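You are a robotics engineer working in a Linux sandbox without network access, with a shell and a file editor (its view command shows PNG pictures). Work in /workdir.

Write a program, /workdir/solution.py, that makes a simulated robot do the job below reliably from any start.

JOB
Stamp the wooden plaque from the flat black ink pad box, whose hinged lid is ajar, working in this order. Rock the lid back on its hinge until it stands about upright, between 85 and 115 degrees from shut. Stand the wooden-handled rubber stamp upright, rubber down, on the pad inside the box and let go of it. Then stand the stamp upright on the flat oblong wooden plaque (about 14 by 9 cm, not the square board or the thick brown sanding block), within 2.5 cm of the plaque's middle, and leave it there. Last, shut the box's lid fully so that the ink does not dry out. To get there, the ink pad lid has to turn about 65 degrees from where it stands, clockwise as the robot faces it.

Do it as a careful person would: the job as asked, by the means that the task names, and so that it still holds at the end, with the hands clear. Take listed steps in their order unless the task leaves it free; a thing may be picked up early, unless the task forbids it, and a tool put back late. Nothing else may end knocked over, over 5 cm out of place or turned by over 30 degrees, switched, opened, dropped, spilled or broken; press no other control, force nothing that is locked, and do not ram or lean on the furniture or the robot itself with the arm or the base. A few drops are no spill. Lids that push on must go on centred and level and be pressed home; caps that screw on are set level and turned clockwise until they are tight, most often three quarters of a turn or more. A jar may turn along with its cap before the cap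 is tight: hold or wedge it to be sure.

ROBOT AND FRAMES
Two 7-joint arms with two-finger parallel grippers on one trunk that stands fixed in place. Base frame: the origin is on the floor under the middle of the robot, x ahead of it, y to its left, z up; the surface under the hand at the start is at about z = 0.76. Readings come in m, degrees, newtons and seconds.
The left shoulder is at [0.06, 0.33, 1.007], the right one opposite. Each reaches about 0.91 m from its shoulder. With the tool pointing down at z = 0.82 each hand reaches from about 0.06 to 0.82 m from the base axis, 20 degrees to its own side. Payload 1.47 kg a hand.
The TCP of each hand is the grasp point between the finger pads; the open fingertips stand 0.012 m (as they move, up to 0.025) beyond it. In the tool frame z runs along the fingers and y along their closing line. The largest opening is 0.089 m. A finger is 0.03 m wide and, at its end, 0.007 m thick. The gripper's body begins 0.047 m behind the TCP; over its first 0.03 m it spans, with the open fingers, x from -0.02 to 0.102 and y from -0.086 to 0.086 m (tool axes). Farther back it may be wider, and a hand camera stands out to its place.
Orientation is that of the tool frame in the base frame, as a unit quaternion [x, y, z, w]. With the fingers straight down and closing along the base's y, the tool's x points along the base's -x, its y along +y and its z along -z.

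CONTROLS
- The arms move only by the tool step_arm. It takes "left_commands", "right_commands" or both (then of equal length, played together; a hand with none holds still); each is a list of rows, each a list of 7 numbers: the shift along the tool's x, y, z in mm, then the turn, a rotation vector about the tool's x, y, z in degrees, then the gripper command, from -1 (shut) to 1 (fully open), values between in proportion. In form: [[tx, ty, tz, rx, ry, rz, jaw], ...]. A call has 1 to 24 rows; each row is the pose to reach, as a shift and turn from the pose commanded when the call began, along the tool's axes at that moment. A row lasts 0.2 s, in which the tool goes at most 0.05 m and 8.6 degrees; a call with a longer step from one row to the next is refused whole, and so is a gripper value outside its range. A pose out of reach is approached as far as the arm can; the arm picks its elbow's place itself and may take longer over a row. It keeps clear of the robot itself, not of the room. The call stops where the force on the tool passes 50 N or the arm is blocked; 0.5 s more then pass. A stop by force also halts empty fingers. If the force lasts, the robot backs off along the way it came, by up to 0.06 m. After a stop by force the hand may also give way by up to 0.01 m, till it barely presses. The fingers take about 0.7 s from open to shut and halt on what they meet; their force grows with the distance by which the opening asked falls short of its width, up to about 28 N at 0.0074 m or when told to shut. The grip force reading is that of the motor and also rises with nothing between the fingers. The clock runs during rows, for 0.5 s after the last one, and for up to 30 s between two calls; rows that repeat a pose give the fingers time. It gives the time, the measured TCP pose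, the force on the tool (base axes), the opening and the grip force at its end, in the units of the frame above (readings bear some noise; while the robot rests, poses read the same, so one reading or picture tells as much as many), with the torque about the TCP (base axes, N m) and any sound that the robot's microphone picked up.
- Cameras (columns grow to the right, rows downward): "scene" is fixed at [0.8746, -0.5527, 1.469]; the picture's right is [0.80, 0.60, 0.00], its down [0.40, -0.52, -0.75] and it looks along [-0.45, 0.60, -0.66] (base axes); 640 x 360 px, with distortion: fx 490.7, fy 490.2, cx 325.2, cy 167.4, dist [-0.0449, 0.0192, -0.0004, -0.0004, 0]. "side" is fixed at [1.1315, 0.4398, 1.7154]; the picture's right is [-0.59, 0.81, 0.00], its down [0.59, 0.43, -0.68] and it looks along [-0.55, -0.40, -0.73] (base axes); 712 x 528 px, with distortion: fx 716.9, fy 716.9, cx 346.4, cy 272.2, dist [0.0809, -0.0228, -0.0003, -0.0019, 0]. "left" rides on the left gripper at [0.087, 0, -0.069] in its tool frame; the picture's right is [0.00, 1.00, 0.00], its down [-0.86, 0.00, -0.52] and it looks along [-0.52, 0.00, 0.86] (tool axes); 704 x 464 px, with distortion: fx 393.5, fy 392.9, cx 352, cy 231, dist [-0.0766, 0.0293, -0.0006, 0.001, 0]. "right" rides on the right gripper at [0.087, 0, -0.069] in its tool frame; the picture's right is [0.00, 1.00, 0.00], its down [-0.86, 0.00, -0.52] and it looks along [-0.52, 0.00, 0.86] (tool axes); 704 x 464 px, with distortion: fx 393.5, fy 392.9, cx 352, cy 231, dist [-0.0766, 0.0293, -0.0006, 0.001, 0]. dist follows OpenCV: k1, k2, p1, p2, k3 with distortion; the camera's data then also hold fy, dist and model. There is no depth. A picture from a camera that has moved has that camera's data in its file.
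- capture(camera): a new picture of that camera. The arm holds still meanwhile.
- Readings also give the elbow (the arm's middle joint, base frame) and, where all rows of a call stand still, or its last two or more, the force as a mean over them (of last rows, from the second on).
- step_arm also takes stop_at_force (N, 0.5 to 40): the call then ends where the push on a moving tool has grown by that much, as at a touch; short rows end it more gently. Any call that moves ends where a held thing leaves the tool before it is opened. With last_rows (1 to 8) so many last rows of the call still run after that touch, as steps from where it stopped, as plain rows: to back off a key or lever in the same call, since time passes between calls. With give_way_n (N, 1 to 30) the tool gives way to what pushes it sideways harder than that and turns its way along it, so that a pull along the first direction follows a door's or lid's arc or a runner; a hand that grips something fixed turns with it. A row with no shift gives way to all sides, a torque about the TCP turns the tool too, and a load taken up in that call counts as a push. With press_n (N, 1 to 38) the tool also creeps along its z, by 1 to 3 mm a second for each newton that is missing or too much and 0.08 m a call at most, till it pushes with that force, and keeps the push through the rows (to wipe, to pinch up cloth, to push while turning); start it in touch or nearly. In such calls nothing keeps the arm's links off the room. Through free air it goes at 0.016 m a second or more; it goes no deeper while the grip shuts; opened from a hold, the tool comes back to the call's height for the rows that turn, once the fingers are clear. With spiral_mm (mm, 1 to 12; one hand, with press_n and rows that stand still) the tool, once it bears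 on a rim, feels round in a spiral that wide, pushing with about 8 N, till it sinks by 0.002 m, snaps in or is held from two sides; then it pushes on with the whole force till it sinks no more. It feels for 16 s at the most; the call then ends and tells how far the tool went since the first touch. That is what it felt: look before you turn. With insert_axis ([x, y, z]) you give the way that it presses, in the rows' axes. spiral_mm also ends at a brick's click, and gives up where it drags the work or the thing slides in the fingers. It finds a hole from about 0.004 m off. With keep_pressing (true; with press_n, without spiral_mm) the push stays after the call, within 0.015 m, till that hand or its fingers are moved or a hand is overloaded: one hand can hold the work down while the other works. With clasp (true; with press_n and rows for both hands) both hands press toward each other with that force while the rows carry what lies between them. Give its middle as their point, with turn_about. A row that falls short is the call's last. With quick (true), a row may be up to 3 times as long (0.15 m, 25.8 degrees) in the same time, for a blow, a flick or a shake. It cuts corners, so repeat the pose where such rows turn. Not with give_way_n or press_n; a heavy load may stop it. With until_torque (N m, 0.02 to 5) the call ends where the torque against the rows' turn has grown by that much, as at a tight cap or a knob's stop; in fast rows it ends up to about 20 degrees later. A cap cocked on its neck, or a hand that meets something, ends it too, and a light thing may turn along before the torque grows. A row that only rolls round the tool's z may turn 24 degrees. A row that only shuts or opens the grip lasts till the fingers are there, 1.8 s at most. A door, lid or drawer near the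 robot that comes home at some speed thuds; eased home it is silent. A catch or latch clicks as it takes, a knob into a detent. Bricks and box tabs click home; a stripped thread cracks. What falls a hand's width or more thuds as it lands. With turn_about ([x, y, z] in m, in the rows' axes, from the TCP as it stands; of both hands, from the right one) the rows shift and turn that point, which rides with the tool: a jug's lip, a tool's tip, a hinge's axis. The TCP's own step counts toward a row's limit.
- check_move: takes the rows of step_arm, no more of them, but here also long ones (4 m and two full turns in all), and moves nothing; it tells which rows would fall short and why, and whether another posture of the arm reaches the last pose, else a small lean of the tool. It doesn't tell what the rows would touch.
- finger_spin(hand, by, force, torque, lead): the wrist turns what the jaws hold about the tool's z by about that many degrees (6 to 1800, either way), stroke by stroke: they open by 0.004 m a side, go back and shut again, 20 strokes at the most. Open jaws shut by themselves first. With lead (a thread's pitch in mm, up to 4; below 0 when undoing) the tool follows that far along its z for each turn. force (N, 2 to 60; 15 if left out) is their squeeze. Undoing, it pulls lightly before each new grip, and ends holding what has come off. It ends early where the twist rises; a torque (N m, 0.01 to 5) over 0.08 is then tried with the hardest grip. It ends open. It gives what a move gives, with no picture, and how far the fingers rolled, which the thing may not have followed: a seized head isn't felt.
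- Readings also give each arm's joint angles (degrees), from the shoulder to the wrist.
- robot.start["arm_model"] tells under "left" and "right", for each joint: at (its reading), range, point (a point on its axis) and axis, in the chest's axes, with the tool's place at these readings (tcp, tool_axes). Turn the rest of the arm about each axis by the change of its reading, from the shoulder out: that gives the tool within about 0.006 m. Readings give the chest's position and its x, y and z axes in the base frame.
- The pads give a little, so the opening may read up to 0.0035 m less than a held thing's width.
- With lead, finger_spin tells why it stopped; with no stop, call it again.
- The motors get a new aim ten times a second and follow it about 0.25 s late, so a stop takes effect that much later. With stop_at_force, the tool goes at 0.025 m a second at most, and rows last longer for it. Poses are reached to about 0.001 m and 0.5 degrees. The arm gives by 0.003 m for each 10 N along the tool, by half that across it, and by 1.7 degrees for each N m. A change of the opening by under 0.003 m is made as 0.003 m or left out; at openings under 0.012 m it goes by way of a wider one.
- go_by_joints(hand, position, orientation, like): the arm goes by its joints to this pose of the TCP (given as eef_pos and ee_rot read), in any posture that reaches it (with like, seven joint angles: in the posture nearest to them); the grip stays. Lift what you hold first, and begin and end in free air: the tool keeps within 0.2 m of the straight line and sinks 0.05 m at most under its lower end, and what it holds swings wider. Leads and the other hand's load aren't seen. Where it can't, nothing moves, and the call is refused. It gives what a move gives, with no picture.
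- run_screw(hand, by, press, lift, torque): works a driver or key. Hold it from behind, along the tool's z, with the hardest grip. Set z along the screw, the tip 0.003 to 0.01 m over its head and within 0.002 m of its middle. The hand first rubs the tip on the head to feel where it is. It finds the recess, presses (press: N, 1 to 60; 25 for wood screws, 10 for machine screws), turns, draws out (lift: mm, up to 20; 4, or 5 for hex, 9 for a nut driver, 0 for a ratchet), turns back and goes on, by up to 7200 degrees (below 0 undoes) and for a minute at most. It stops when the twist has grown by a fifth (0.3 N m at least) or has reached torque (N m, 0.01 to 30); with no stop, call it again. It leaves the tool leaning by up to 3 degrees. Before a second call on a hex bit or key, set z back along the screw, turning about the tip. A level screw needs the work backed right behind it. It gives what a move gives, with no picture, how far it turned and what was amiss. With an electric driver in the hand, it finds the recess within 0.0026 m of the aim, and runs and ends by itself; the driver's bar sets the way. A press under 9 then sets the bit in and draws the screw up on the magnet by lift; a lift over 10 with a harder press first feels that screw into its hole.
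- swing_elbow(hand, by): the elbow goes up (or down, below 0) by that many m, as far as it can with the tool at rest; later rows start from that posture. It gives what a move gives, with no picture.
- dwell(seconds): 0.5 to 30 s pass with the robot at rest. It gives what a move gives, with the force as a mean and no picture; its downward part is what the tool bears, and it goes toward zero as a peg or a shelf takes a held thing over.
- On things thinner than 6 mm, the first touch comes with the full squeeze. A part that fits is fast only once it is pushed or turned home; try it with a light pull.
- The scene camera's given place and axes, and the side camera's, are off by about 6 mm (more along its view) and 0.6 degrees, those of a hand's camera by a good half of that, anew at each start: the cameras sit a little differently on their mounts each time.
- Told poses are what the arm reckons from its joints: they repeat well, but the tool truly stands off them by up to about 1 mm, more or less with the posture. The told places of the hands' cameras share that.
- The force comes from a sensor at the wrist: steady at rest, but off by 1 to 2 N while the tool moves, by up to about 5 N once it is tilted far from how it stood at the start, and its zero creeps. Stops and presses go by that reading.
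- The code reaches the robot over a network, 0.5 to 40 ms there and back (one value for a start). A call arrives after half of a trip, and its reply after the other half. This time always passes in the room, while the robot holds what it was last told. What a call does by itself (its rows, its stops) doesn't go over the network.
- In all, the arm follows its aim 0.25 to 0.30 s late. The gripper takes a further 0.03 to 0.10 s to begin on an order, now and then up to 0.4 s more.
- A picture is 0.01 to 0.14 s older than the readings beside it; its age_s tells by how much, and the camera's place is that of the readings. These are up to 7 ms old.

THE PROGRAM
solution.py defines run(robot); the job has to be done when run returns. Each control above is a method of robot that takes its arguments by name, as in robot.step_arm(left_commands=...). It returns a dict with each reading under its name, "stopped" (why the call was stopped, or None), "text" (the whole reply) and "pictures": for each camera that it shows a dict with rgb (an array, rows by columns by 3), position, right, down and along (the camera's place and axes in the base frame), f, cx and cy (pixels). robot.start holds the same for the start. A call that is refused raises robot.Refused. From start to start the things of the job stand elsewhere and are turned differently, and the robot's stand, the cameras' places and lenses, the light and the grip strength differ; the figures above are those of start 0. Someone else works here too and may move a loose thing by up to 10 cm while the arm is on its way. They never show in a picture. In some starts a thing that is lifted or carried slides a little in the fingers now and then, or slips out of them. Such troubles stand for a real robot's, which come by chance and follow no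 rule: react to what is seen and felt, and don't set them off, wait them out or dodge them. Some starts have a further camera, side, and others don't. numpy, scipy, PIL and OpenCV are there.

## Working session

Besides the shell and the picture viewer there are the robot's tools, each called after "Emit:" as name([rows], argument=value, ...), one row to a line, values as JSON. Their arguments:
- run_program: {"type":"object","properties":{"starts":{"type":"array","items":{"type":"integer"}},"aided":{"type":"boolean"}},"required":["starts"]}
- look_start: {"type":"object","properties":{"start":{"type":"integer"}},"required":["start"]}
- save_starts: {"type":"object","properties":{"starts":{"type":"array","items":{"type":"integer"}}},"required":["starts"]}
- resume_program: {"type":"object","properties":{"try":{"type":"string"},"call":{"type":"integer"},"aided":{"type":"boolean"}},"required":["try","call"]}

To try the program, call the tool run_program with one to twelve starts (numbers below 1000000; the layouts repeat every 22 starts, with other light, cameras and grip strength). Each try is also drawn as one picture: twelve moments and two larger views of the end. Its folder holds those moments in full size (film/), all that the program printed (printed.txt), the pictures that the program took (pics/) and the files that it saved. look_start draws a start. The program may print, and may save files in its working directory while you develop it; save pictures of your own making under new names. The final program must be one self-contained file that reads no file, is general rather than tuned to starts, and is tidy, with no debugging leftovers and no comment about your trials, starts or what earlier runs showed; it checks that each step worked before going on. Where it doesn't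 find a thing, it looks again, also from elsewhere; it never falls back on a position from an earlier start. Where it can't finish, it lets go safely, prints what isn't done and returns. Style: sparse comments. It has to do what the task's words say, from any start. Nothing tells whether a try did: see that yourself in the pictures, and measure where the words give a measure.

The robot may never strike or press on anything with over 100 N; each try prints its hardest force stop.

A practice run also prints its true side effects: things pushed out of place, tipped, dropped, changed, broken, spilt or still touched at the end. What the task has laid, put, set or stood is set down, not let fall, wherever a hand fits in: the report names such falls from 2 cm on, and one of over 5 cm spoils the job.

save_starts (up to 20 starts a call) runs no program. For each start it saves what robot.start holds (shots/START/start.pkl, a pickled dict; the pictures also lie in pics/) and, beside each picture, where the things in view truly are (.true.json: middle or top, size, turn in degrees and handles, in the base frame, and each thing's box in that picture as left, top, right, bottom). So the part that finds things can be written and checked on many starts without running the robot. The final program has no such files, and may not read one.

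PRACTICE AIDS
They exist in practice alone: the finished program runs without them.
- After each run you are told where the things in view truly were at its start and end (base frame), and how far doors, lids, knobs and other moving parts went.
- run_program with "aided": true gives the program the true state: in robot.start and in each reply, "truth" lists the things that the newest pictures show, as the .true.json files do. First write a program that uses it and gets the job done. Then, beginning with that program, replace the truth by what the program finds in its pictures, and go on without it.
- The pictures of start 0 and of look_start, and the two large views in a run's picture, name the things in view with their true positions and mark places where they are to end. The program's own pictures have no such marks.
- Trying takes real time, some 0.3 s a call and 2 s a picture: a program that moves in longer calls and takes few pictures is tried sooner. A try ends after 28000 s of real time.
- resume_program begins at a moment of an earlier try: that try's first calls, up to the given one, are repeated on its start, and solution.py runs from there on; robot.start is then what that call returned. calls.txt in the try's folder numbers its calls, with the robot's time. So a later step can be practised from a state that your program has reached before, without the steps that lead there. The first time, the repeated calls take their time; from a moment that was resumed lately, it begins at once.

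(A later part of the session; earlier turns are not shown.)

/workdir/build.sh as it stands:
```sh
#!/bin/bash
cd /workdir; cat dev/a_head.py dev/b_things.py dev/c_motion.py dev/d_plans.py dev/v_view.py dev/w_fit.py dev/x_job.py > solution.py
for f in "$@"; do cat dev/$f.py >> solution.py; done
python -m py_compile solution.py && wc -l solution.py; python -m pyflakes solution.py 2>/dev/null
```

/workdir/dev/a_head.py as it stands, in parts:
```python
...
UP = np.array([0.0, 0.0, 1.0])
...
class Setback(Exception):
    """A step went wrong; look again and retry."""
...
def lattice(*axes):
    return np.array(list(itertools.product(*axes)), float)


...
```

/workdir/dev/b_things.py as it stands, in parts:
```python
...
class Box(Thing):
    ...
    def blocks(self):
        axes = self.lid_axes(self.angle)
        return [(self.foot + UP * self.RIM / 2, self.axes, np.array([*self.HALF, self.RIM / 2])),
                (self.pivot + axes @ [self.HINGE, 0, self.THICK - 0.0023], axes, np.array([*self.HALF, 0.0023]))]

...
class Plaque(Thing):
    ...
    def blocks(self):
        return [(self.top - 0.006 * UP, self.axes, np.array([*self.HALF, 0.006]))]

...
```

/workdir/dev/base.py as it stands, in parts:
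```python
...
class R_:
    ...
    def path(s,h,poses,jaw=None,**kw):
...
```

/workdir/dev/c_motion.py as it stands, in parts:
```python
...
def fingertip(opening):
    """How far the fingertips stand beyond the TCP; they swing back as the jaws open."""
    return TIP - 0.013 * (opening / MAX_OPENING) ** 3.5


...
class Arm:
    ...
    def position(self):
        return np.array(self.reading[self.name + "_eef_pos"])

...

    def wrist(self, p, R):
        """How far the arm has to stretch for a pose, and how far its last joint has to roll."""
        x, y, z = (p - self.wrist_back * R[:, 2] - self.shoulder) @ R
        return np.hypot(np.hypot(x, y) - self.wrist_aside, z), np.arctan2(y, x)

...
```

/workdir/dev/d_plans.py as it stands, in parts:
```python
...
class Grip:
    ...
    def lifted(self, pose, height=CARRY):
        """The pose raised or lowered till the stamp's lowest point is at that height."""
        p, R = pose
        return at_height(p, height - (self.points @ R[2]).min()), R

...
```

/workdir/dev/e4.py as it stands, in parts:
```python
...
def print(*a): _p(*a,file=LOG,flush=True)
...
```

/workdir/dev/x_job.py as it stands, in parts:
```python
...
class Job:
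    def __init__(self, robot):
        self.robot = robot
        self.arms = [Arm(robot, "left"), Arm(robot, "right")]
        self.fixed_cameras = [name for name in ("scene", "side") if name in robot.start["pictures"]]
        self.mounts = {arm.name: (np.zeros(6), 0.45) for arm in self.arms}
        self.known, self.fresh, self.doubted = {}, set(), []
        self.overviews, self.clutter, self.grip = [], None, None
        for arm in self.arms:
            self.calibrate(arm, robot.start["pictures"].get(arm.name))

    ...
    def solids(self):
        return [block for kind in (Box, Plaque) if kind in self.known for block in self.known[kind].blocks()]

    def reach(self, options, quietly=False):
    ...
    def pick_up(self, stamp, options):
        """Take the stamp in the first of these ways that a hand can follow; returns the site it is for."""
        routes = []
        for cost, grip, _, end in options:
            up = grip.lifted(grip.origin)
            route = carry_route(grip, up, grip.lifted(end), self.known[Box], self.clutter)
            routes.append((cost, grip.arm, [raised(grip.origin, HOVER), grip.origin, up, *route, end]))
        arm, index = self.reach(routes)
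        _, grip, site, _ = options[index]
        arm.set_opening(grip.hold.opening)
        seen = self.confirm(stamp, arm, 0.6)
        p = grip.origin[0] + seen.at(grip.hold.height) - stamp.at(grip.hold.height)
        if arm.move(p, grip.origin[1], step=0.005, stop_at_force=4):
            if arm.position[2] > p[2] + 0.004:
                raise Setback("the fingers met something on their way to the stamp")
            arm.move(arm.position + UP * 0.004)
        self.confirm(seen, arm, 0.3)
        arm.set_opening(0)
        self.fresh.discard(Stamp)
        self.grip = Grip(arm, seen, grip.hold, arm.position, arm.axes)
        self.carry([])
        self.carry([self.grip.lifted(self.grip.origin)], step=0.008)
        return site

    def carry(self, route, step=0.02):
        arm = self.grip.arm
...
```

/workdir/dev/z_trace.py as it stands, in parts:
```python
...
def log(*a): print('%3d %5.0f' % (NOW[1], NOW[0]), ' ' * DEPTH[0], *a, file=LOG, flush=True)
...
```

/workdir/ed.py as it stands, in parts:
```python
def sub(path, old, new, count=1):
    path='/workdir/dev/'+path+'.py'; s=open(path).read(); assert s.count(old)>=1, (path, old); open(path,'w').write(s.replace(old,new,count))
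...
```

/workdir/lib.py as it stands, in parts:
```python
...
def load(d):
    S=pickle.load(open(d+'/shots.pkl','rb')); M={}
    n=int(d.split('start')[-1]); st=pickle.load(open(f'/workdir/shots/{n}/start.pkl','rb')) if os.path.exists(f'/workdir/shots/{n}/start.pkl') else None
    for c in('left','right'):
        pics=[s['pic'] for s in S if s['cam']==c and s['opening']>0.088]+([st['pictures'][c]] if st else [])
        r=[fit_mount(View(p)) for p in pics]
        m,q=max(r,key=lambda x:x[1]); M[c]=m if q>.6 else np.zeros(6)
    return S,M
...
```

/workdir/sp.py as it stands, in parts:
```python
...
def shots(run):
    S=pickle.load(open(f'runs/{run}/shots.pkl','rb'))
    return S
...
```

```bash
cd /workdir && cat dev/v_view.py dev/w_fit.py
```

```text
# ---------------------------------------------------------------- seeing

CAMERA_AXES = np.array([[0, 1, 0], [-0.8556, 0, -0.5177], [-0.5177, 0, 0.8556]]).T
# Outline of one open finger in the tool frame: pairs of ends, listed with the finger to their right.
FINGER_EDGES = 0.001 * np.array([
    [(15, 47.5, 10.9), (15, 51.5, 10.9)], [(15, 52.1, 10), (15, 52.2, -3)], [(15, 53.2, -9), (15, 53.3, -24)],
    [(-11, 44.5, 10.7), (10, 44.5, 10.75)], [(-14.4, 44.5, -16), (-14.15, 44.5, 6)]])


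def ramp(values, low, high):
    return np.clip((values - low) / (high - low), 0, 1)


def sample(image, pixels):
    flat = pixels.reshape(-1, pixels.shape[-2], 2).astype(np.float32)
    values = cv2.remap(image, flat, None, cv2.INTER_LINEAR, borderMode=cv2.BORDER_REPLICATE)
    return values.reshape(pixels.shape[:-1] + image.shape[2:])


class View:
    """A picture with its camera's geometry and maps of what is dark and what is wood."""

    def __init__(self, picture, mount=np.zeros(6), opening=None):
        self.picture, self.opening = picture, opening
        self.told_axes = np.column_stack([picture[key] for key in ("right", "down", "along")])
        self.correct(mount)
        rgb = cv2.GaussianBlur(np.float32(picture["rgb"]), (0, 0), 0.8)
        self.size = np.array(rgb.shape[1::-1])
        pixels = self.project(lattice(np.arange(0.4, 0.95, 0.01), np.arange(-0.6, 0.6, 0.01), (TABLE,)))
        pixels = pixels[self.framed(pixels)]
        colours = sample(rgb, pixels) if len(pixels) > 200 else rgb[::8, ::8].reshape(-1, 3)
        colours = colours[colours[:, 2] >= np.percentile(colours[:, 2], 55)]
        self.colour = rgb / np.float32(np.median(colours, axis=0) + 1)
        red, green, blue = self.colour.transpose(2, 0, 1)
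        self.warmth = (red - blue) / (red + 0.15)
        rubber = ramp((red - green) / (red + 0.1), 0.10, 0.17) * ramp(red, 0.12, 0.20)
        self.maps = {"wood": np.maximum(ramp(self.warmth, 0.08, 0.20) * ramp(red, 0.22, 0.40), rubber)}
        self.maps["dark"] = (1 - ramp(red, 0.48, 0.72)) * (1 - self.maps["wood"])
        self.steps = {"wood": 4 * np.clip(self.warmth, 0, 0.26), "dark": -2 * np.minimum(red, 0.9)}
        self.tone = np.log(self.colour + 0.1)
        grain = np.linalg.norm(self.tone - np.roll(self.tone, (2, 2), (0, 1)), axis=2)
        self.roughness = np.float32(cv2.medianBlur(np.uint8(255 * np.minimum(grain, 1)), 31)) / 255
        self.busy = np.max([*self.maps.values(), ramp(cv2.GaussianBlur(grain, (0, 0), 3), 0.09, 0.18)], axis=0)
        self.hidden = np.zeros(red.shape, np.uint8)
        if opening is not None:
            self.hide_fingers()

    def correct(self, mount):
        self.place = self.picture["position"] + self.told_axes @ mount[:3]
        self.axes = self.told_axes @ turn(mount[3:])

    def from_tool(self, points):
        return self.picture["position"] + (points - CAMERA_PLACE) @ CAMERA_AXES @ self.told_axes.T

    def project(self, points):
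        local = (points - self.place) @ self.axes
        depth = np.maximum(local[..., 2], 0.01)
        x, y = np.clip(local[..., 0] / depth, -2, 2), np.clip(local[..., 1] / depth, -2, 2)
        k1, k2, p1, p2, k3 = self.picture.get("dist", np.zeros(5))
        r = x * x + y * y
        bounded = np.minimum(r, 1.3)
        gain = 1 + bounded * (k1 + bounded * (k2 + bounded * k3))
        f = self.picture["f"]
        u = f * (x * gain + 2 * p1 * x * y + p2 * (r + 2 * x * x))
        v = self.picture.get("fy", f) * (y * gain + 2 * p2 * x * y + p1 * (r + 2 * y * y))
        return np.stack([u + self.picture["cx"], v + self.picture["cy"]], axis=-1)

    def framed(self, pixels):
        return ((pixels > 3) & (pixels < self.size - 4)).all(axis=-1)

    def hide(self, points):
        hull = cv2.convexHull(np.int32(self.project(points).round()))
        cv2.fillConvexPoly(self.hidden, hull, 1)
        cv2.polylines(self.hidden, [hull], True, 1, 9)

    def hide_fingers(self):
        half, tip = self.opening / 2, fingertip(self.opening)
        for sign in (-1, 1):
            for outer, front, back in ((0.009, 0, 0.045), (0.017, 0.02, 0.045), (0.024, 0.038, 0.07),
                                       (0.04, 0.05, 0.07)):
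                corners = lattice((-0.016, 0.016), (sign * half, sign * (half + outer)), (tip - front, tip - back))
                self.hide(self.from_tool(corners))


def edge_offsets(image, pixels, normals, reach):
    """Distance along each outward normal to the nearest strong fall of the image, and its height."""
    steps = np.arange(-reach - 3, reach + 4)
    profile = sample(image, pixels[:, None] + steps[:, None] * normals[:, None])
    fall = (profile[:, :-4] + profile[:, 1:-3] - profile[:, 3:-1] - profile[:, 4:]) / 2
    if fall.ndim == 3:
        fall = np.linalg.norm(fall, axis=2)
    middle = fall[:, 1:-1]
    peaks = (middle >= fall[:, :-2]) & (middle >= fall[:, 2:])
    best = np.argmax(np.minimum(middle, 0.8) * peaks * np.exp(-0.7 * (steps[3:-3] / reach) ** 2), axis=1)
    rows = np.arange(len(pixels))
    before, at, after = (fall[rows, best + k] for k in range(3))
    fraction = np.clip(0.5 * (after - before) / np.maximum(2 * at - before - after, 1e-6), -0.5, 0.5)
    return best - reach + fraction, at * peaks[rows, best]


def slopes(function, q):
    value = function(q)
    return value, np.stack([(function(q + 1e-5 * e) - value) / 1e-5 for e in np.eye(len(q))], axis=-1)


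def finger_outline(view):
    along = np.linspace(0, 1, 10)[:, None, None]
    points, normals = [], []
    for sign in (-1, 1):
        edges = FINGER_EDGES * [1, sign, 1]
        ends = view.project(view.from_tool(edges))
        run = ends[:, 1] - ends[:, 0]
        normal = sign * run[:, ::-1] * [1, -1] / np.linalg.norm(run, axis=1, keepdims=True)
        points.append((edges[:, 0] * (1 - along) + edges[:, 1] * along).reshape(-1, 3))
        normals.append(np.tile(normal, (len(along), 1)))
    return view.from_tool(np.vstack(points)), np.vstack(normals)


def fit_mount(view):
    """How a hand camera sits on its mount, from its picture of the open fingers; and how sure that is."""
    def pixels_at(mount):
        view.correct(mount)
        return view.project(points)

    def best_shift(forward):
        trials = pixels_at(np.array([0, 0, forward, 0, 0, 0])) + shifts[:, None]
        contrast = (sample(image, trials - 3 * normals) - sample(image, trials + 3 * normals)).mean(axis=1)
        depth = np.median((points - view.place) @ view.axes[:, 2])
        return contrast.max(), [*(-shifts[contrast.argmax()] * depth / view.picture["f"]), forward, 0, 0, 0]

    view.correct(np.zeros(6))
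    points, normals = finger_outline(view)
    image = -2 * np.minimum(view.colour[..., 0], 0.8)
    shifts = lattice(range(-36, 37, 2), range(-36, 37, 2))
    mount = np.array(max(map(best_shift, np.arange(-0.012, 0.013, 0.002)))[1])
    prior = np.diag(np.array([0.002, 0.002, 0.01] + [0.2 * DEG] * 3) ** -2.0)
    for reach in (8, 6, 4, 3, 3, 3):
        pixels, change = slopes(pixels_at, mount)
        offsets, heights = edge_offsets(image, pixels, normals, reach)
        weights = ramp(heights, 0.15, 0.5) / (1 + (3 * offsets / reach) ** 2) * view.framed(pixels)
        J = np.einsum("ni,nik->nk", normals, change)
        mount = mount + np.linalg.solve(J.T * weights @ J + prior, J.T * weights @ offsets - prior @ mount)
    view.correct(mount)
    return mount, np.mean((np.abs(offsets) < 1) & (heights > 0.3))


def outline(thing, view, count):
    """Points on the visible edges as weights over the vertices; their normals, rim flags and groups."""
    parts = thing.parts()
    pixels = view.project(np.vstack(parts))
    hulls, first = [], 0
    for part in parts:
        ring = first + cv2.convexHull(np.float32(pixels[first:first + len(part)]), returnPoints=False).ravel()
        run = pixels[np.roll(ring, -1)] - pixels[ring]
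        length = np.linalg.norm(run, axis=1) + 1e-9
        hulls.append((ring, length, run[:, ::-1] * [1, -1] / length[:, None],
                      np.linalg.norm(part.mean(axis=0) - view.place)))
        first += len(part)
    spacing = sum(hull[1].sum() for hull in hulls) / count
    found = []
    for index, (ring, length, normal, depth) in enumerate(hulls):
        place = np.interp(np.arange(spacing / 2, length.sum(), spacing), np.r_[0, np.cumsum(length)],
                          np.arange(len(ring) + 1))
        edge = np.minimum(place.astype(int), len(ring) - 1)
        mix = np.zeros((len(edge), len(pixels)))
        mix[np.arange(len(edge)), ring[edge]] = 1 - (place - edge)
        mix[np.arange(len(edge)), np.roll(ring, -1)[edge]] += place - edge
        rim = np.ones(len(edge), bool)
        keep = mix[:, thing.SEAMS].sum(axis=1) < 0.99
        for k, (other, _, sides, other_depth) in enumerate(hulls):
            if k != index:
                # Of two edges that coincide, the earlier part's counts.
                out = (mix @ pixels @ sides.T - (pixels[other] * sides).sum(axis=1)).max(axis=1)
                outside = out > (1 if k < index else -1)
                rim &= outside
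                keep &= outside | (out < -1) & (thing.shade == "wood" and depth < other_depth)
        found.append((mix[keep], normal[edge][keep], rim[keep], np.full(keep.sum(), thing.GROUPS[index])))
    return [np.concatenate(column) for column in zip(*found)]


def in_sight(thing, view, pixels, inner):
    """Which outline points are neither out of the picture nor behind the fingers or another thing."""
    other = view.maps["dark" if thing.shade == "wood" else "wood"]
    return view.framed(pixels) & (sample(view.hidden, pixels) == 0) & (sample(other, inner) < 0.6)


def edge_evidence(thing, view, pixels, normals, rim, reach):
    """Where the picture's edges lie along the normals, and how clear they are."""
    offsets, heights = edge_offsets(view.steps[thing.shade], pixels, normals, reach)
    tone_offsets, tone_heights = edge_offsets(view.tone, pixels, normals, reach)
    clear = ramp(heights, 0.15, 0.4)
    tone_clear = thing.trust_in_tone * ramp(tone_heights - 1.5 * sample(view.roughness, pixels), 0.02, 0.14)
    # Against the same shade, or against black, the change of tone is what shows the edge.
    beyond = pixels + (reach + 2) * normals
    alike = (sample(view.maps[thing.shade], beyond) > 0.7) | (sample(view.maps["dark"], beyond) > 0.7)
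    by_tone = ~rim | alike & (tone_clear >= clear)
    return np.where(by_tone, tone_offsets, offsets), np.where(by_tone, tone_clear, clear)


def pixels_per_metre(view, point):
    return view.picture["f"] / max(0.05, (point - view.place) @ view.axes[:, 2])


def pooled(thing, support, seen, groups, least_seen):
    """Mean support of the points in sight; each group of parts has to bear its share."""
    means = [(support * seen)[..., groups == g].sum(axis=-1)
             / np.maximum(seen[..., groups == g].sum(axis=-1), least_seen * max(np.sum(groups == g), len(groups) / 6))
             for g in set(thing.GROUPS)]
    return np.prod(means, axis=0) ** (1 / len(means))


def support_of(thing, view, pixels, normals, rim):
    offsets, strengths = edge_evidence(thing, view, pixels, normals, rim, 3)
    slack = max(1.0, 0.0007 * pixels_per_metre(view, thing.foot))
    filled = ramp(sample(view.maps[thing.shade], pixels - 3 * normals), 0.2, 0.6)
    support = filled * (0.1 + 0.9 * strengths * (1 - ramp(np.abs(offsets), slack, 2 * slack)))
    return support, in_sight(thing, view, pixels, pixels - 3 * normals)


def agreement(thing, view, least_seen=0.75):
    """From 0 to 1: how much of the thing's outline the picture bears out."""
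    mix, normals, rim, groups = outline(thing, view, 200)
    pixels = view.project(mix @ np.vstack(thing.parts()))
    return pooled(thing, *support_of(thing, view, pixels, normals, rim), groups, least_seen)


def refine(thing, views, spread=None):
    """Pull the outline onto the pictures' edges; spread says how far each parameter may stray."""
    kind, start = type(thing), thing.q
    prior = np.diag((np.array(spread or thing.SPREAD) + 1e-6) ** -2.0)
    for reach in np.array([1.4, 1.4, 1, 0.7, 0.5, 0.35, 0.35, 0.35]) * thing.grain:
        matrix, vector = prior.copy(), prior @ (start - thing.q)
        for view in views:
            mix, normals, rim, _ = outline(thing, view, 200)
            pixels, change = slopes(lambda q: view.project(mix @ np.vstack(kind(q).parts())), thing.q)
            span = max(2, round(reach * pixels_per_metre(view, thing.foot)))
            offsets, weights = edge_evidence(thing, view, pixels, normals, rim, span)
            edges = pixels + offsets[:, None] * normals
            weights = weights * in_sight(thing, view, edges, edges - 3 * normals) / (1 + (2.5 * offsets / span) ** 2)
            J = np.einsum("ni,nik->nk", normals, change)
            matrix += 0.3 * J.T * weights @ J
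            vector += 0.3 * J.T * weights @ offsets
        thing = kind(thing.q + np.linalg.solve(matrix, vector))
    return thing


def shifted(thing, view):
    """The fit that only slides and turns the thing on its support."""
    return refine(thing, [view], thing.SPREAD[:4] + (0,) * (len(thing.q) - 4))


def sweep(shapes, view, low, high, count):
    """Slide the shapes, given at x = y = 0, over a rectangle of the table; the best distinct places."""
    kind = type(shapes[0])
    shade = view.maps[kind.shade]
    steps = np.arange(-4.5, 5) * kind.grain
    cell, found = 10 * kind.grain, []
    square = lattice(steps, steps, (0,))
    for middle in lattice(*(np.arange(a, b + cell / 2, cell) for a, b in zip(low[:2], high[:2])), (0,)):
        places = middle + square
        margin = max(2, 0.8 * kind.grain * pixels_per_metre(view, middle + UP * TABLE))
        cores = view.project(places[:, None, None] + np.array([shape.cores for shape in shapes]))
        cores = cores.reshape(len(places), -1, 2)
        filled = (sample(shade, cores) > 0.4) & view.framed(cores)
        for shape, likely in zip(shapes, filled.reshape(len(places), len(shapes), -1).mean(axis=2).T > 0.7):
            if not likely.any():
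                continue
            mix, normals, rim, groups = outline(shape.moved(middle), view, 80)
            pixels = view.project(places[likely, None] + mix @ np.vstack(shape.parts()))
            inner, outer = pixels - margin * normals, pixels + margin * normals
            contrast = 1 - sample(shade, outer)
            if kind is Stamp:
                tone = np.linalg.norm(sample(view.tone, inner) - sample(view.tone, outer), axis=-1)
                contrast = np.maximum(contrast * rim, ramp(tone - 2 * sample(view.roughness, pixels), 0.02, 0.25))
            support = sample(shade, inner) * (0.1 + 0.9 * contrast)
            score = pooled(shape, support, in_sight(shape, view, pixels, inner), groups, 0.75)
            found += [(score[i], shape, places[likely][i]) for i in np.argsort(-score)[:10] if score[i] > 0.3]
    best = []
    for _, shape, place in sorted(found, key=lambda f: -f[0])[:1500]:
        near = [other for other in best if apart(place + shape.middle, other.middle) < 0.035]
        if len(near) < count / 3 and len(best) < count:
            thing = shape.moved(place)
            if all(thing.gap_to(other) > 2 * kind.grain for other in near):
                best.append(thing)
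    return best


def matches(kind, view, low, high, seeds=(), count=36):
    """Distinct fits within a rectangle of the table, with their agreement, the best first."""
    fits = [refine(thing, [view]) for thing in [*seeds, *sweep(kind.shapes(), view, low, high, count)]]
    best = []
    for score, fit in sorted(((agreement(fit, view), fit) for fit in fits), key=lambda f: -f[0]):
        if score > 0.4 and all(fit.gap_to(other) > kind.grain for _, other in best):
            best.append((score, fit))
    return best


def joint_fit(thing, views):
    """One fit for several pictures, each of which may be off by a little; and its mean agreement."""
    thing = refine(thing, views)
    shift = (0.002, 0.002) + (0,) * (len(thing.q) - 2)
    fits = [refine(thing, [view], shift) for view in views]
    score = np.mean([agreement(fit, view) for fit, view in zip(fits, views)])
    score -= 20 * max(0, apart(fits[0].foot, fits[-1].foot) - 0.006)
    return score, type(thing)(np.mean([fit.q for fit in fits], axis=0))


def candidates(kind, views):
    """Where overviews of the table suggest the thing, the likeliest place first."""
    per_view = [matches(kind, view, *WORKSPACE) for view in views]

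    def backing(thing):
        return sum(max([score for score, fit in fits if fit.gap_to(thing) < 0.04], default=0) ** 6
                   for fits in per_view)

    best = []
    for _, thing in sorted(itertools.chain(*per_view), key=lambda f: -backing(f[1]) - f[0]):
        if all(apart(thing.middle, other.middle) > 0.05 for other in best):
            best.append(thing)
    return best


class Clutter:
    """Places near which no overview shows that there is free air just above the table."""
    CELL = 0.005

    def __init__(self, views):
        self.low = WORKSPACE[0] - 0.1
        xs, ys = (np.arange(a, b, self.CELL) for a, b in zip(self.low, WORKSPACE[1] + 0.1))
        self.layers = {}
        for height in (0, CARRY - TABLE):
            points = lattice(xs, ys, (TABLE + height,)).reshape(len(xs), len(ys), 3)
            taken = np.ones(points.shape[:2], np.float32)
            for view in views:
                pixels = view.project(points)
                taken = np.minimum(taken, np.where(view.framed(pixels), sample(view.busy, pixels), 1))
            disc = cv2.getStructuringElement(cv2.MORPH_ELLIPSE, (15, 15))
            self.layers[height > 0] = cv2.blur(cv2.dilate(cv2.medianBlur(np.float32(taken), 3), disc), (5, 5))
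        self.near_edge = xs[np.argmax(self.layers[False].mean(axis=1) < 0.7)]

    def cells(self, points):
        return (points[..., :2] - self.low)[..., ::-1] / self.CELL

    def at(self, points, aloft=True):
        return sample(self.layers[aloft], self.cells(points))

    def forget(self, thing):
        """Clear the place of a thing that is about to be taken away."""
        for layer in self.layers.values():
            cv2.circle(layer, np.int32(self.cells(thing.middle)).tolist(), round(0.07 / self.CELL), 0, -1)

    def under(self, pose):
        """Cost of the gripper's body hanging low where something may stand."""
        shape = hand_points(0)
        points = pose[0] + shape[shape[:, 2] < -0.045] @ pose[1].T
        low = 1 - ramp(points[:, 2] - TABLE, 0.04, 0.075)
        return 3 * np.max(self.at(points) * low * (points[:, 0] > self.near_edge + 0.02))

    def free_places(self, near, solids, count=6):
        places = lattice(np.arange(0.4, 0.73, 0.02), np.arange(-0.4, 0.41, 0.02), (TABLE,))
        places = places[distances(places, solids) > 0.06]
        cost = np.linalg.norm(places[:, :2] - near[:2], axis=1) + self.at(places, aloft=False)
        found = []
        for place in places[np.argsort(cost)]:
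            if len(found) < count and all(apart(place, other) > 0.05 for other in found):
                found.append(place)
        return found
```

```bash
cd /workdir && cat dev/z_trace.py dev/z_topple.py lg.sh ed.py; ls runs runs/016* | head -60
```

```text
# ======== practice harness
import pickle, traceback, time
np.set_printoptions(precision=3, suppress=True, linewidth=200)
LOG = open('log.txt', 'w'); SH = []; TR = {}; DEPTH = [0]; NOW = [0, 0]; BRIEF = []
def log(*a): print('%3d %5.0f' % (NOW[1], NOW[0]), ' ' * DEPTH[0], *a, file=LOG, flush=True)
def tr(kind):
    try:
        if kind is Box: p = TR['ink pad']; return Box([*p['centre'][:2], TABLE, (p['yaw'] - 90) * DEG, TR['ink pad lid']['now'] * DEG])
        if kind is Plaque: p = TR['wooden plaque']; return Plaque([*p['centre'][:2], TABLE, p['yaw'] * DEG])
        p = TR['rubber stamp']; return Stamp([*p['centre'][:2], p['centre'][2] - 0.034, p['yaw'] * DEG, 0, 0]) if p['tilt'] < 3 else None
    except KeyError: return None
def fmt(x):
    if isinstance(x, Thing):
        q = x.q.copy(); q[3:] /= DEG; t = tr(type(x))
        if t is None and type(x) is Stamp and 'rubber stamp' in TR:
            p = TR['rubber stamp']; return 'Stamp%s~%.0fmm,tilt %.0f/%d' % (q, 1000 * np.linalg.norm(x.foot + .034 * x.axes[:, 2] - p['centre']), x.tilt / DEG, p['tilt'])
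        return '%s%s%s' % (type(x).__name__, q, '' if t is None else '~%.0fmm' % (1000 * x.gap_to(t)))
    if isinstance(x, Arm): return x.name
    if isinstance(x, type): return x.__name__
    if isinstance(x, Spot): return 'Spot%s%s' % (x.top, np.degrees(x.stamp_tip))
    if isinstance(x, (float, int, str)) or x is None: return str(round(x, 3) if isinstance(x, float) else x)
    if isinstance(x, tuple): return '(' + ' '.join(map(fmt, x)) + ')'
    return str(x) if isinstance(x, np.ndarray) and x.size <= 3 else '.'
def traced(f, name):
    def g(*a, **k):
        log(name, *map(fmt, a[1:])); DEPTH[0] += 1
        try:
            r = f(*a, **k)
            if r is not None or name in ('inspect', 'still_there'): log('->', fmt(r))
            return r
        except (Setback, GiveUp) as e:
            if not getattr(e, 'told', 0): e.told = 1; log('!!', type(e).__name__, e); BRIEF.append('%d:%s' % (NOW[1], e))
            raise
        finally: DEPTH[0] -= 1
    return g
for n in 'survey inspect locate still_there push_lid pick_up bring_over set_down move_aside stand_stamp_on clear_hands open_lid shut_lid check_stamp'.split():
    setattr(Job, n, traced(getattr(Job, n), n))
_ag = agreement; _jf = joint_fit; _m = matches; QUIET = [0]
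def agreement(t, v, ls=0.75):
    a = _ag(t, v, ls)
    if not QUIET[0]: log('agree %.2f' % a, fmt(t))
    return a
def hush(f, tell):
    def g(*a, **k):
        QUIET[0] += 1
        try: r = f(*a, **k)
        finally: QUIET[0] -= 1
        if not QUIET[0]: tell(r)
        return r
    return g
matches = hush(matches, lambda r: log('matches', *map(fmt, r[:2])))
joint_fit = hush(joint_fit, lambda r: r[0] > .6 and log('joint %.2f' % r[0], fmt(r[1])))
candidates = hush(candidates, lambda r: log('candidates', *map(fmt, r[:3])))
class Proxy:
    def __init__(s, r): s.r = r; s.start = r.start; s.Refused = r.Refused; s.note(r.start)
    def note(s, o):
        for t in o.get('truth', []):
            if 'centre' in t:
                old = TR.get(t['name'])
                if old and t['name'] in ('ink pad', 'wooden plaque') and apart(old['centre'], t['centre']) > 0.004: log('MOVED', t['name'], old['centre'], old['yaw'], t['centre'], t['yaw'])
                if old and t['name'] == 'ink pad lid' and abs(old['now'] - t['now']) > 2: log('LID', old['now'], t['now'])
                if old and t['name'] == 'rubber stamp' and abs(old['tilt'] - t['tilt']) > 4: log('TILT', old['tilt'], t['tilt'], t['centre'])
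                TR[t['name']] = t
        NOW[0] = o.get('time_s', NOW[0])
    def __getattr__(s, n):
        def g(**k):
            NOW[1] += 1
            try: o = getattr(s.r, n)(**k)
            except s.r.Refused as e: log('REFUSED', n, str(e)[:150]); raise
            s.note(o)
            if n == 'check_move' and 'fall short' in o['text']: log('check', o['text'][:160])
            if n == 'step_arm' and 'out of reach' in o['text']: log('SHORT', [l[:150] for l in o['text'].split('\n') if 'out of reach' in l])
            if n == 'go_by_joints': log('by joints', k['hand'])
            if n != 'check_move' and o.get('stopped'): log('stopped', o['stopped'][:70], *[np.array(o[h + '_eef_pos']) for h in ('left', 'right') if h + '_commands' in k])
            if 'heard' in o: log('heard', o['heard'])
            if n == 'capture':
                c = k['camera']; arm = [a for a in JOB[0].arms if a.name == c]; p = dict(o['pictures'][c])
                p['rgb'] = cv2.imencode('.png', p['rgb'])[1]
                SH.append(dict(cam=c, pic=p, truth=dict(TR), call=NOW[1], opening=arm[0].opening if arm else None, mount=JOB[0].mounts.get(c, [np.zeros(6)])[0], known={k.__name__: v.q for k, v in JOB[0].known.items()}, held=JOB[0].grip and JOB[0].grip.parts))
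                log('pic', len(SH) - 1, c)
            return o
        return g
_G = Grip.__init__
_carry = Job.carry
def carry(s, route, step=0.02):
    a = s.grip.arm; ln = lambda R: np.degrees(np.arccos(np.clip(-R[2, 2], -1, 1))) * np.sign(R[2, 0])
    try: return _carry(s, route, step)
    finally:
        if route: log('carried', a.name, a.position, 'lean %.0f' % ln(a.axes), 'legs', len(route), 'opening', a.opening)
Job.carry = carry
JOB = []; _init = Job.__init__; _run = run
def init(s, r): JOB.append(s); _init(s, r)
Job.__init__ = init
def run(robot):
    t = time.process_time()
    try: _run(Proxy(robot))
    except Exception: print(traceback.format_exc()[-900:])
    log('mounts', {k: round(v[1], 2) for k, v in JOB[0].mounts.items()})
    print('calls %d pics %d sim %.0f cpu %.0f' % (NOW[1], len(SH), NOW[0], time.process_time() - t), BRIEF)
    pickle.dump(SH, open('shots.pkl', 'wb'))

# ======== practice: knock the stamp over once
_bring = Job.bring_over; KN = {}
def bring_over(s, site):
    if not KN:
        rng = np.random.default_rng(int(s.robot.start['pictures']['scene']['rgb'].sum()) + globals().get('SALT', 0))
        KN.update(rng=rng, leg=[Box, Plaque][rng.integers(2)], done=False)
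    if KN['done'] or type(site) is not KN['leg']: return _bring(s, site)
    KN['done'] = True; rng = KN['rng']; grip, arm = s.grip, s.grip.arm
    end = placings(grip, site, s.solids(), arm.axes)[0][1]
    poses = arm.through(carry_route(grip, (arm.position, arm.axes), grip.lifted(end), s.known[Box], s.clutter), step=0.01, swing=3 * DEG)
    n = len(poses); k = n if rng.random() < .45 else max(1, n - rng.integers(2, 8))
    arm.follow(poses[:k]); arm.move(arm.position - UP * 0.045, step=0.002, stop_at_force=3)
    st = grip.stamp_at(arm.position, arm.axes); s.grip = None
    arm.set_opening(0.056); arm.move(arm.position + UP * 0.07); arm.set_opening(0)
    R = arm.axes; ways = [st.axes[:, 1], -st.axes[:, 1], st.axes[:, 0], -st.axes[:, 0]]
    order = [0, 1, 2, 3] if rng.random() < .5 else [1, 0, 3, 2]
    if rng.random() < .2: order = order[::-1]
    for d in [ways[i] for i in order]:
        a = st.at(.058) - d * 0.04 - R[:, 2] * TIP - UP * 0.006; b = a + d * 0.065 + UP * 0.002
        pts = np.vstack([p + hand_points(0) @ R.T for p in (a, (a + b) / 2, b)])
        if clearance(pts, s.known[Box].blocks()) > 0.004 and arm.can_follow([raised((a, R), .05), (a, R), (b, R)]):
            arm.move(a + UP * .05); arm.move(a, step=.01); arm.move(b, step=0.02); break
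    arm.move(arm.position + UP * 0.05)
    s.known[Stamp] = Stamp([*at_height(st.foot, TABLE), st.yaw, 0, 0]); p = TR.get('rubber stamp', {})
    BRIEF.append('%d:KNOCKED %s %s' % (NOW[1], p.get('centre'), p.get('tilt'))); log('KNOCKED', p)
    raise Setback('knocked')
Job.bring_over = bring_over
#!/bin/bash
# lg.sh run from to
awk -v a=$2 -v b=$3 '$1>=a && $1<=b' runs/$1/log.txt | grep -v " joint 0\| inspect \| still_there " | sed 's/  */ /g; s/\[ /[/g; s/\([0-9]\.[0-9][0-9][0-9]\) 0\. 0\. \]/\1]/' | cut -c1-${4:-130}
def sub(path, old, new, count=1):
    path='/workdir/dev/'+path+'.py'; s=open(path).read(); assert s.count(old)>=1, (path, old); open(path,'w').write(s.replace(old,new,count))
def cut(path, a, b, new):
    path='/workdir/dev/'+path+'.py'; s=open(path).read(); i=s.index(a); j=s.index(b,i) if b else len(s); open(path,'w').write(s[:i]+new+s[j:])
runs:
003_start0
004_start9
005_start9
006_start4
007_start11
007_start13
007_start15
007_start2
007_start3
007_start5
007_start6
007_start8
008_start4
009_start0
009_start1
009_start10
009_start15
009_start2
009_start7
010_start113
010_start115
010_start116
010_start118
010_start119
010_start121
010_start122
010_start123
010_start124
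010_start126
010_start127
010_start128
011_start130
011_start131
011_start132
011_start133
011_start134
011_start136
011_start139
011_start142
012_start131
012_start139
012_start142
012_start143
012_start145
012_start147
012_start148
012_start150
013_start113
013_start143
013_start201
013_start202
013_start203
013_start204
013_start205
013_start206
013_start207
013_start208
013_start209
013_start210
```

```bash
cd /workdir && ls runs/016_start245 | head; ./lg.sh 016_start245 60 400 150 | grep -v "pic \|locate\|matches (\|agree\|candidates\|survey" | head -90; cat sp.py
```

```text
calls.txt
film
film.png
log.txt
pics
printed.txt
shots.pkl
solution.py
 61 146 TILT 0 93 [0.394, 0.081, 0.775]
 61 149 stopped stopped in row 8 (right hand): the held thing left the tool; the comma [0.443 0.059 0.86 ]
 61 149 carried right [0.443 0.059 0.86 ] lean 12 legs 2 opening 0.0
 61 149 !! Setback the stamp is not in the fingers
 61 149 clear_hands
 62 150 open_lid
 67 159 -> Box[0.43 -0.202 0.76 80.986 98.735]~1mm
 67 159 -> Box[0.43 -0.202 0.76 80.986 98.735]~1mm
 67 159 stand_stamp_on Box
 79 181 -> Stamp[0.425 0.095 0.777 294.595 92.845 -0.282]~0mm,tilt 93/93
 79 181 -> Stamp[0.425 0.095 0.777 294.595 92.845 -0.282]~0mm,tilt 93/93
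 79 181 move_aside Stamp[0.425 0.095 0.777 294.595 92.845 -0.282]~0mm,tilt 93/93 Box[0.43 -0.202 0.76 80.986 98.735]~1mm
 87 193 pick_up Stamp[0.425 0.095 0.777 294.595 92.845 -0.282]~0mm,tilt 93/93 .
 94 215 -> Stamp[0.425 0.094 0.778 294.49 92.845 -0.282]~2mm,tilt 93/93
 96 219 -> Stamp[0.425 0.094 0.777 294.445 92.845 -0.282]~1mm,tilt 93/93
 98 222 carried left [0.365 0.068 0.827] lean 50 legs 1 opening 0.0268
 98 222 -> Spot[0.4 0.08 0.76][16. -0.073]
 98 222 bring_over Spot[0.4 0.08 0.76][16. -0.073]
100 222 TILT 93 16 [0.398, 0.077, 0.834]
100 227 carried left [0.403 0.083 0.868] lean -27 legs 1 opening 0.0268
100 227 -> (Spot[0.4 0.08 0.76][16. -0.073] ([0.403 0.085 0.83 ] .))
100 227 set_down ([0.403 0.085 0.83 ] .)
101 228 carried left [0.403 0.085 0.868] lean -27 legs 1 opening 0.0268
103 234 stopped stopped in row 2 (left hand): the force on the tool changed by as much [0.403 0.085 0.831]
104 234 TILT 16 0 [0.402, 0.087, 0.794]
105 237 -> left
111 246 -> Stamp[0.401 0.084 0.759 -28.782 -0.682 0.45 ]~3mm
111 246 -> Stamp[0.401 0.084 0.76 -28.782]~3mm
111 246 -> Stamp[0.401 0.084 0.76 -28.782]~3mm
111 246 pick_up Stamp[0.401 0.084 0.76 -28.782]~3mm .
118 257 -> Stamp[0.403 0.086 0.76 -28.561]~1mm
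120 261 -> Stamp[0.403 0.086 0.76 -28.994]~1mm
122 264 carried left [0.403 0.087 0.859] lean 12 legs 1 opening 0.0264
122 264 -> Box[0.43 -0.202 0.76 80.986 98.735]~1mm
122 264 bring_over Box[0.43 -0.202 0.76 80.986 98.735]~1mm
124 268 carried left [0.429 -0.202 0.858] lean 12 legs 2 opening 0.0264
125 268 -> Box[0.43 -0.201 0.76 80.668 98.735]~3mm
125 268 -> (Box[0.43 -0.201 0.76 80.668 98.735]~3mm ([0.43 -0.201 0.835] .))
125 268 set_down ([0.43 -0.201 0.835] .)
126 269 carried left [0.429 -0.201 0.859] lean 12 legs 1 opening 0.0264
127 273 stopped stopped in row 19 (left hand): the force on the tool changed by as muc [0.43 -0.201 0.835]
129 276 -> left
130 276 stand_stamp_on Plaque
139 290 -> Plaque[0.649 0.07 0.76 180.073]~1mm
139 290 -> Plaque[0.649 0.07 0.76 180.073]~1mm
139 290 pick_up Stamp[0.429 -0.203 0.774 -9.324]~2mm .
141 294 check left hand would fall short: row 8, 9, 10, 11, 12, 13, 14, 15, 20, 21, 22, 23, 24 (row 8: the arm is stretched; short by 0.008 m and 1.0 
143 299 by joints left
147 302 -> Stamp[0.43 -0.203 0.774 -9.39 0. 0. ]~2mm
149 305 -> Stamp[0.43 -0.203 0.774 -9.359]~2mm
151 308 carried left [0.429 -0.202 0.859] lean 12 legs 1 opening 0.0264
151 308 -> Plaque[0.649 0.07 0.76 180.073]~1mm
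154 321 stopped stopped in row 16 (left hand): the force on the tool changed by as muc [0.649 0.071 0.835]
161 329 TILT 0 103 [0.649, 0.143, 0.784]
162 330 TILT 103 108 [0.649, 0.145, 0.781]
162 331 KNOCKED {'name': 'rubber stamp', 'centre': [0.649, 0.145, 0.781], 'size': [0.06, 0.032, 0.068], 'yaw': 0.0, 'tilt': 108, 'foot_top_z': [0.755,
162 331 !! Setback knocked
162 331 clear_hands
163 332 stand_stamp_on Plaque
171 343 -> Plaque[0.65 0.07 0.76 179.99]~0mm
171 343 -> Plaque[0.65 0.07 0.76 179.99]~0mm
179 359 -> Stamp[0.65 0.112 0.791 179.837 107.907 0.359]~1mm,tilt 108/108
179 359 -> Stamp[0.65 0.112 0.791 179.837 107.907 0.359]~1mm,tilt 108/108
181 366 check left hand would fall short: row 14, 15, 16 (row 14: the arm would meet the other arm; short by 0.02 m and 2.0 degrees; no clear posture 
183 367 REFUSED go_by_joints it found no way there; nothing moved
186 372 -> Box[0.429 -0.202 0.76 80.967 98.835]~1mm
186 372 -> Box[0.429 -0.202 0.76 80.967 98.835]~1mm
186 372 move_aside Stamp[0.65 0.112 0.791 179.837 107.907 0.359]~1mm,tilt 108/108 Plaque[0.65 0.07 0.76 179.99]~0mm
195 380 pick_up Stamp[0.65 0.112 0.791 179.837 107.907 0.359]~1mm,tilt 108/108 .
202 400 -> Stamp[0.65 0.113 0.792 179.854 107.907 0.359]~1mm,tilt 108/108
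203 403 stopped stopped in row 14 (left hand): the force on the tool changed by as muc [0.651 0.178 0.796]
203 403 !! Setback the fingers met something on their way to the stamp
203 403 clear_hands
204 405 stand_stamp_on Plaque
208 410 -> Plaque[0.65 0.069 0.76 179.999]~1mm
208 410 -> Plaque[0.65 0.069 0.76 179.999]~1mm
212 412 -> Stamp[0.65 0.113 0.791 181.278 107.604 -1.254]~1mm,tilt 108/108
212 412 -> Stamp[0.65 0.113 0.791 181.278 107.604 -1.254]~1mm,tilt 108/108
214 413 check left hand would fall short: row 7, 8, 9, 10, 11, 12 (row 7: the arm would meet the other arm; short by 0.019 m and 0.0 degrees; no clear
216 414 REFUSED go_by_joints it found no way there; nothing moved
217 414 check left hand would fall short: row 8, 9, 10, 11 (row 8: the arm would meet the other arm; short by 0.028 m and 2.0 degrees; another posture
218 419 by joints left
221 420 -> Box[0.429 -0.203 0.76 80.511 94.284]~7mm
221 420 -> Box[0.429 -0.203 0.76 80.511 94.284]~7mm
221 420 move_aside Stamp[0.65 0.113 0.791 181.278 107.604 -1.254]~1mm,tilt 108/108 Plaque[0.65 0.069 0.76 179.999]~1mm
230 428 pick_up Stamp[0.65 0.113 0.791 181.278 107.604 -1.254]~1mm,tilt 108/108 .
235 444 check left hand would fall short: row 17, 18 (row 17: joint 1 at its end (1 is at the shoulder); short by 0.007 m and 4.0 degrees; another pos
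237 450 by joints left
241 453 -> Stamp[0.65 0.113 0.792 180.799 107.604 -1.254]~2mm,tilt 108/108
242 457 stopped stopped in row 14 (left hand): the force on the tool changed by as muc [0.65 0.176 0.795]
exec(open('lib.py').read())
def shots(run):
    S=pickle.load(open(f'runs/{run}/shots.pkl','rb'))
    return S
def sview(s,hide=True):
    p=dict(s['pic']); p['rgb']=cv2.imdecode(p['rgb'],1); v=View(p,s['mount'],s['opening'])
    if hide and s['held'] is not None:
        for part in s['held']: v.hide(v.from_tool(part))
    return v
if __name__=='__main__':
    ims=[];lab=[]
    for a in sys.argv[1:]:
        run,idx=a.split(':'); S=shots(run)
        for i in map(int,idx.split(',')):
            s=S[i]; v=sview(s); im=v.picture['rgb'][:,:,::-1].copy()
            if s['held'] is not None:
                for part in s['held']: cv2.polylines(im,[cv2.convexHull(np.int32(v.project(v.from_tool(part))))],True,(0,0,255),1)
            ims.append(im); lab.append(f'{run[4:]} #{i} {s["opening"]}')
            st=s['truth'].get('rubber stamp'); print(lab[-1],st and (st['centre'],st['tilt']))
    mont(ims,3,560,370,'m.png',lab)
```

```bash
cd /workdir && ./lg.sh 016_start245 376 404 150 | grep "pic "; ./lg.sh 016_start236 60 900 150 | grep -B12 "met something" | grep "pic \|met some\|pick_up\|stopped" | head -30
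```

```text
376 645 pic 76 left
380 650 pic 77 left
384 655 pic 78 left
393 662 pic 79 left
397 667 pic 80 left
403 677 pic 81 left
404 677 pic 82 right
224 416 pic 47 left
225 416 pic 48 right
226 416 pic 49 scene
227 416 pic 50 side
227 416 pick_up Stamp[0.738 0.122 0.775 166.407 84.168 -0.451]~1mm,tilt 84/84 .
235 432 pic 51 left
236 435 stopped stopped in row 14 (left hand): the force on the tool changed by as muc [0.753 0.182 0.796]
236 435 !! Setback the fingers met something on their way to the stamp
255 455 pic 55 left
256 455 pic 56 right
257 455 pic 57 scene
258 455 pic 58 side
258 455 pick_up Stamp[0.739 0.122 0.776 166.516 84.351 -0.557]~0mm,tilt 84/84 .
266 470 pic 59 left
267 474 stopped stopped in row 15 (left hand): the force on the tool changed by as muc [0.753 0.182 0.796]
267 474 !! Setback the fingers met something on their way to the stamp
286 494 pic 63 left
287 494 pic 64 right
288 494 pic 65 scene
289 494 pic 66 side
289 494 pick_up Stamp[0.739 0.122 0.776 166.428 84.422 -0.37 ]~0mm,tilt 84/84 .
296 507 pic 67 left
297 511 stopped stopped in row 15 (left hand): the force on the tool changed by as muc [0.753 0.182 0.796]
297 511 !! Setback the fingers met something on their way to the stamp
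```

```bash
cd /workdir && ./lg.sh 016_start245 196 204 150 | head -0; awk '$1>=392 && $1<=403' runs/016_start245/log.txt | grep "pic " | head; awk '$2>=198 && $2<=203' runs/016_start245/log.txt | grep "pic "; python - <<'E'
import pickle
S=pickle.load(open('/workdir/runs/016_start245/shots.pkl','rb'))
print([(i,s['call'],s['cam']) for i,s in enumerate(S)][30:50])
E
```

```text
393   662     pic 79 left
397   667     pic 80 left
403   677     pic 81 left
[(30, 149, 'left'), (31, 167, 'left'), (32, 171, 'left'), (33, 175, 'left'), (34, 179, 'left'), (35, 186, 'left'), (36, 192, 'left'), (37, 193, 'right'), (38, 194, 'scene'), (39, 195, 'side'), (40, 202, 'left'), (41, 208, 'left'), (42, 212, 'left'), (43, 221, 'left'), (44, 227, 'left'), (45, 228, 'right'), (46, 229, 'scene'), (47, 230, 'side'), (48, 241, 'left'), (49, 247, 'left')]
```

```bash
cd /workdir && python sp.py 016_start245:40,42,38 016_start236:51,47,49
```

```text
start245 #40 0.0556 ([0.649, 0.145, 0.781], 108)
start245 #42 0.0888 ([0.649, 0.145, 0.781], 108)
start245 #38 None ([0.649, 0.145, 0.781], 108)
start236 #51 0.0556 ([0.747, 0.155, 0.779], 84)
start236 #47 0.0889 ([0.747, 0.155, 0.779], 84)
start236 #49 None ([0.747, 0.155, 0.779], 84)
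```

View /workdir/m.png

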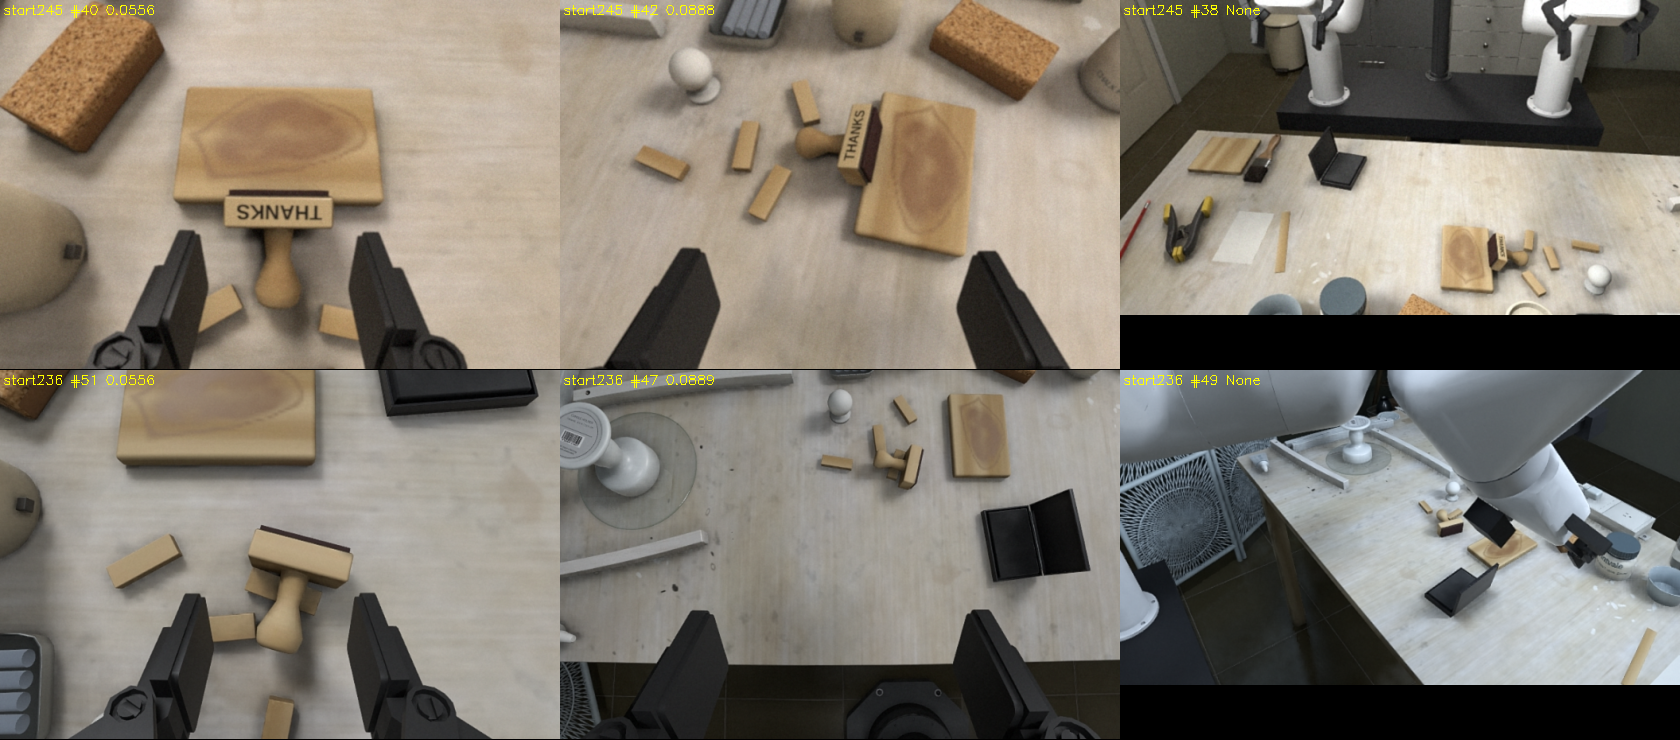

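```bash
cd /workdir && cp -r dev dev_bak3 && python - <<'E'
exec(open('ed.py').read())
sub('x_job','''        self.overviews, self.clutter, self.grip = [], None, None
''','''        self.overviews, self.clutter, self.felt, self.grip = [], None, [], None
''')
sub('x_job','''        return [block for kind in (Box, Plaque) if kind in self.known for block in self.known[kind].blocks()]
''','''        things = [self.known[kind] for kind in (Box, Plaque) if kind in self.known]
        return [block for thing in things for block in thing.blocks()] + self.felt
''')
sub('x_job','''            if arm.position[2] > p[2] + 0.004:
                raise Setback("the fingers met something on their way to the stamp")
''','''            if arm.position[2] > p[2] + 0.004:
                self.felt += arm.under_fingertips()
                raise Setback("the fingers met something on their way to the stamp")
''')
sub('x_job','''        self.carry([self.grip.lifted(self.grip.origin)], step=0.008)
        return site
''','''        self.carry([self.grip.lifted(self.grip.origin)], step=0.008)
        self.felt = []
        return site
''')
sub('c_motion','''    def wrist(self, p, R):
''','''    def under_fingertips(self):
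        """Blocks that stand for whatever has stopped the fingers on their way down."""
        ends = lattice((0,), np.array([-1, 1]) * (self.opening + 0.007) / 2, (fingertip(self.opening),))
        return [(self.position + self.axes @ end - 0.003 * UP, self.axes, np.array([0.015, 0.008, 0.004]))
                for end in ends]

    def wrist(self, p, R):
''')
E
python - <<'E'
import pickle,glob,os
n=0;m=[]
for d in sorted(glob.glob('/workdir/runs/01[0-6]_*')):
    f=d+'/log.txt'
    if os.path.exists(f):
        n+=1
        if ' side' not in open(f).read(): m.append(os.path.basename(d))
print(n,m)
E
grep -h MOVED runs/01[0-6]*/log.txt | cut -c1-120 | awk '{print $4,$5}' | sort | uniq -c; ./build.sh z_trace z_topple
```

```text
60 []
     16 ink pad
      1 wooden plaque
1458 solution.py
```

```bash
cd /workdir && for d in shots/*; do ls $d/pics | grep -q side || echo -n "$d "; done; echo; ls shots | wc -l; grep -l "MOVED wooden" runs/01*/log.txt; grep -h "MOVED wooden" runs/01*/log.txt; grep -c " side$" runs/013*/log.txt; grep "pic [0-9]* side" runs/013_start201/log.txt | head -2
```

```text
40
runs/010_start119/log.txt
 98   204    MOVED wooden plaque [0.75, 0.02, 0.767] 0.0 [0.75, 0.025, 0.767] 1.0
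runs/013_start113/log.txt:1
runs/013_start143/log.txt:1
runs/013_start201/log.txt:1
runs/013_start202/log.txt:2
runs/013_start203/log.txt:2
runs/013_start204/log.txt:1
runs/013_start205/log.txt:1
runs/013_start206/log.txt:1
runs/013_start207/log.txt:1
runs/013_start208/log.txt:1
runs/013_start209/log.txt:3
runs/013_start210/log.txt:1
 10    16   pic 3 side
```

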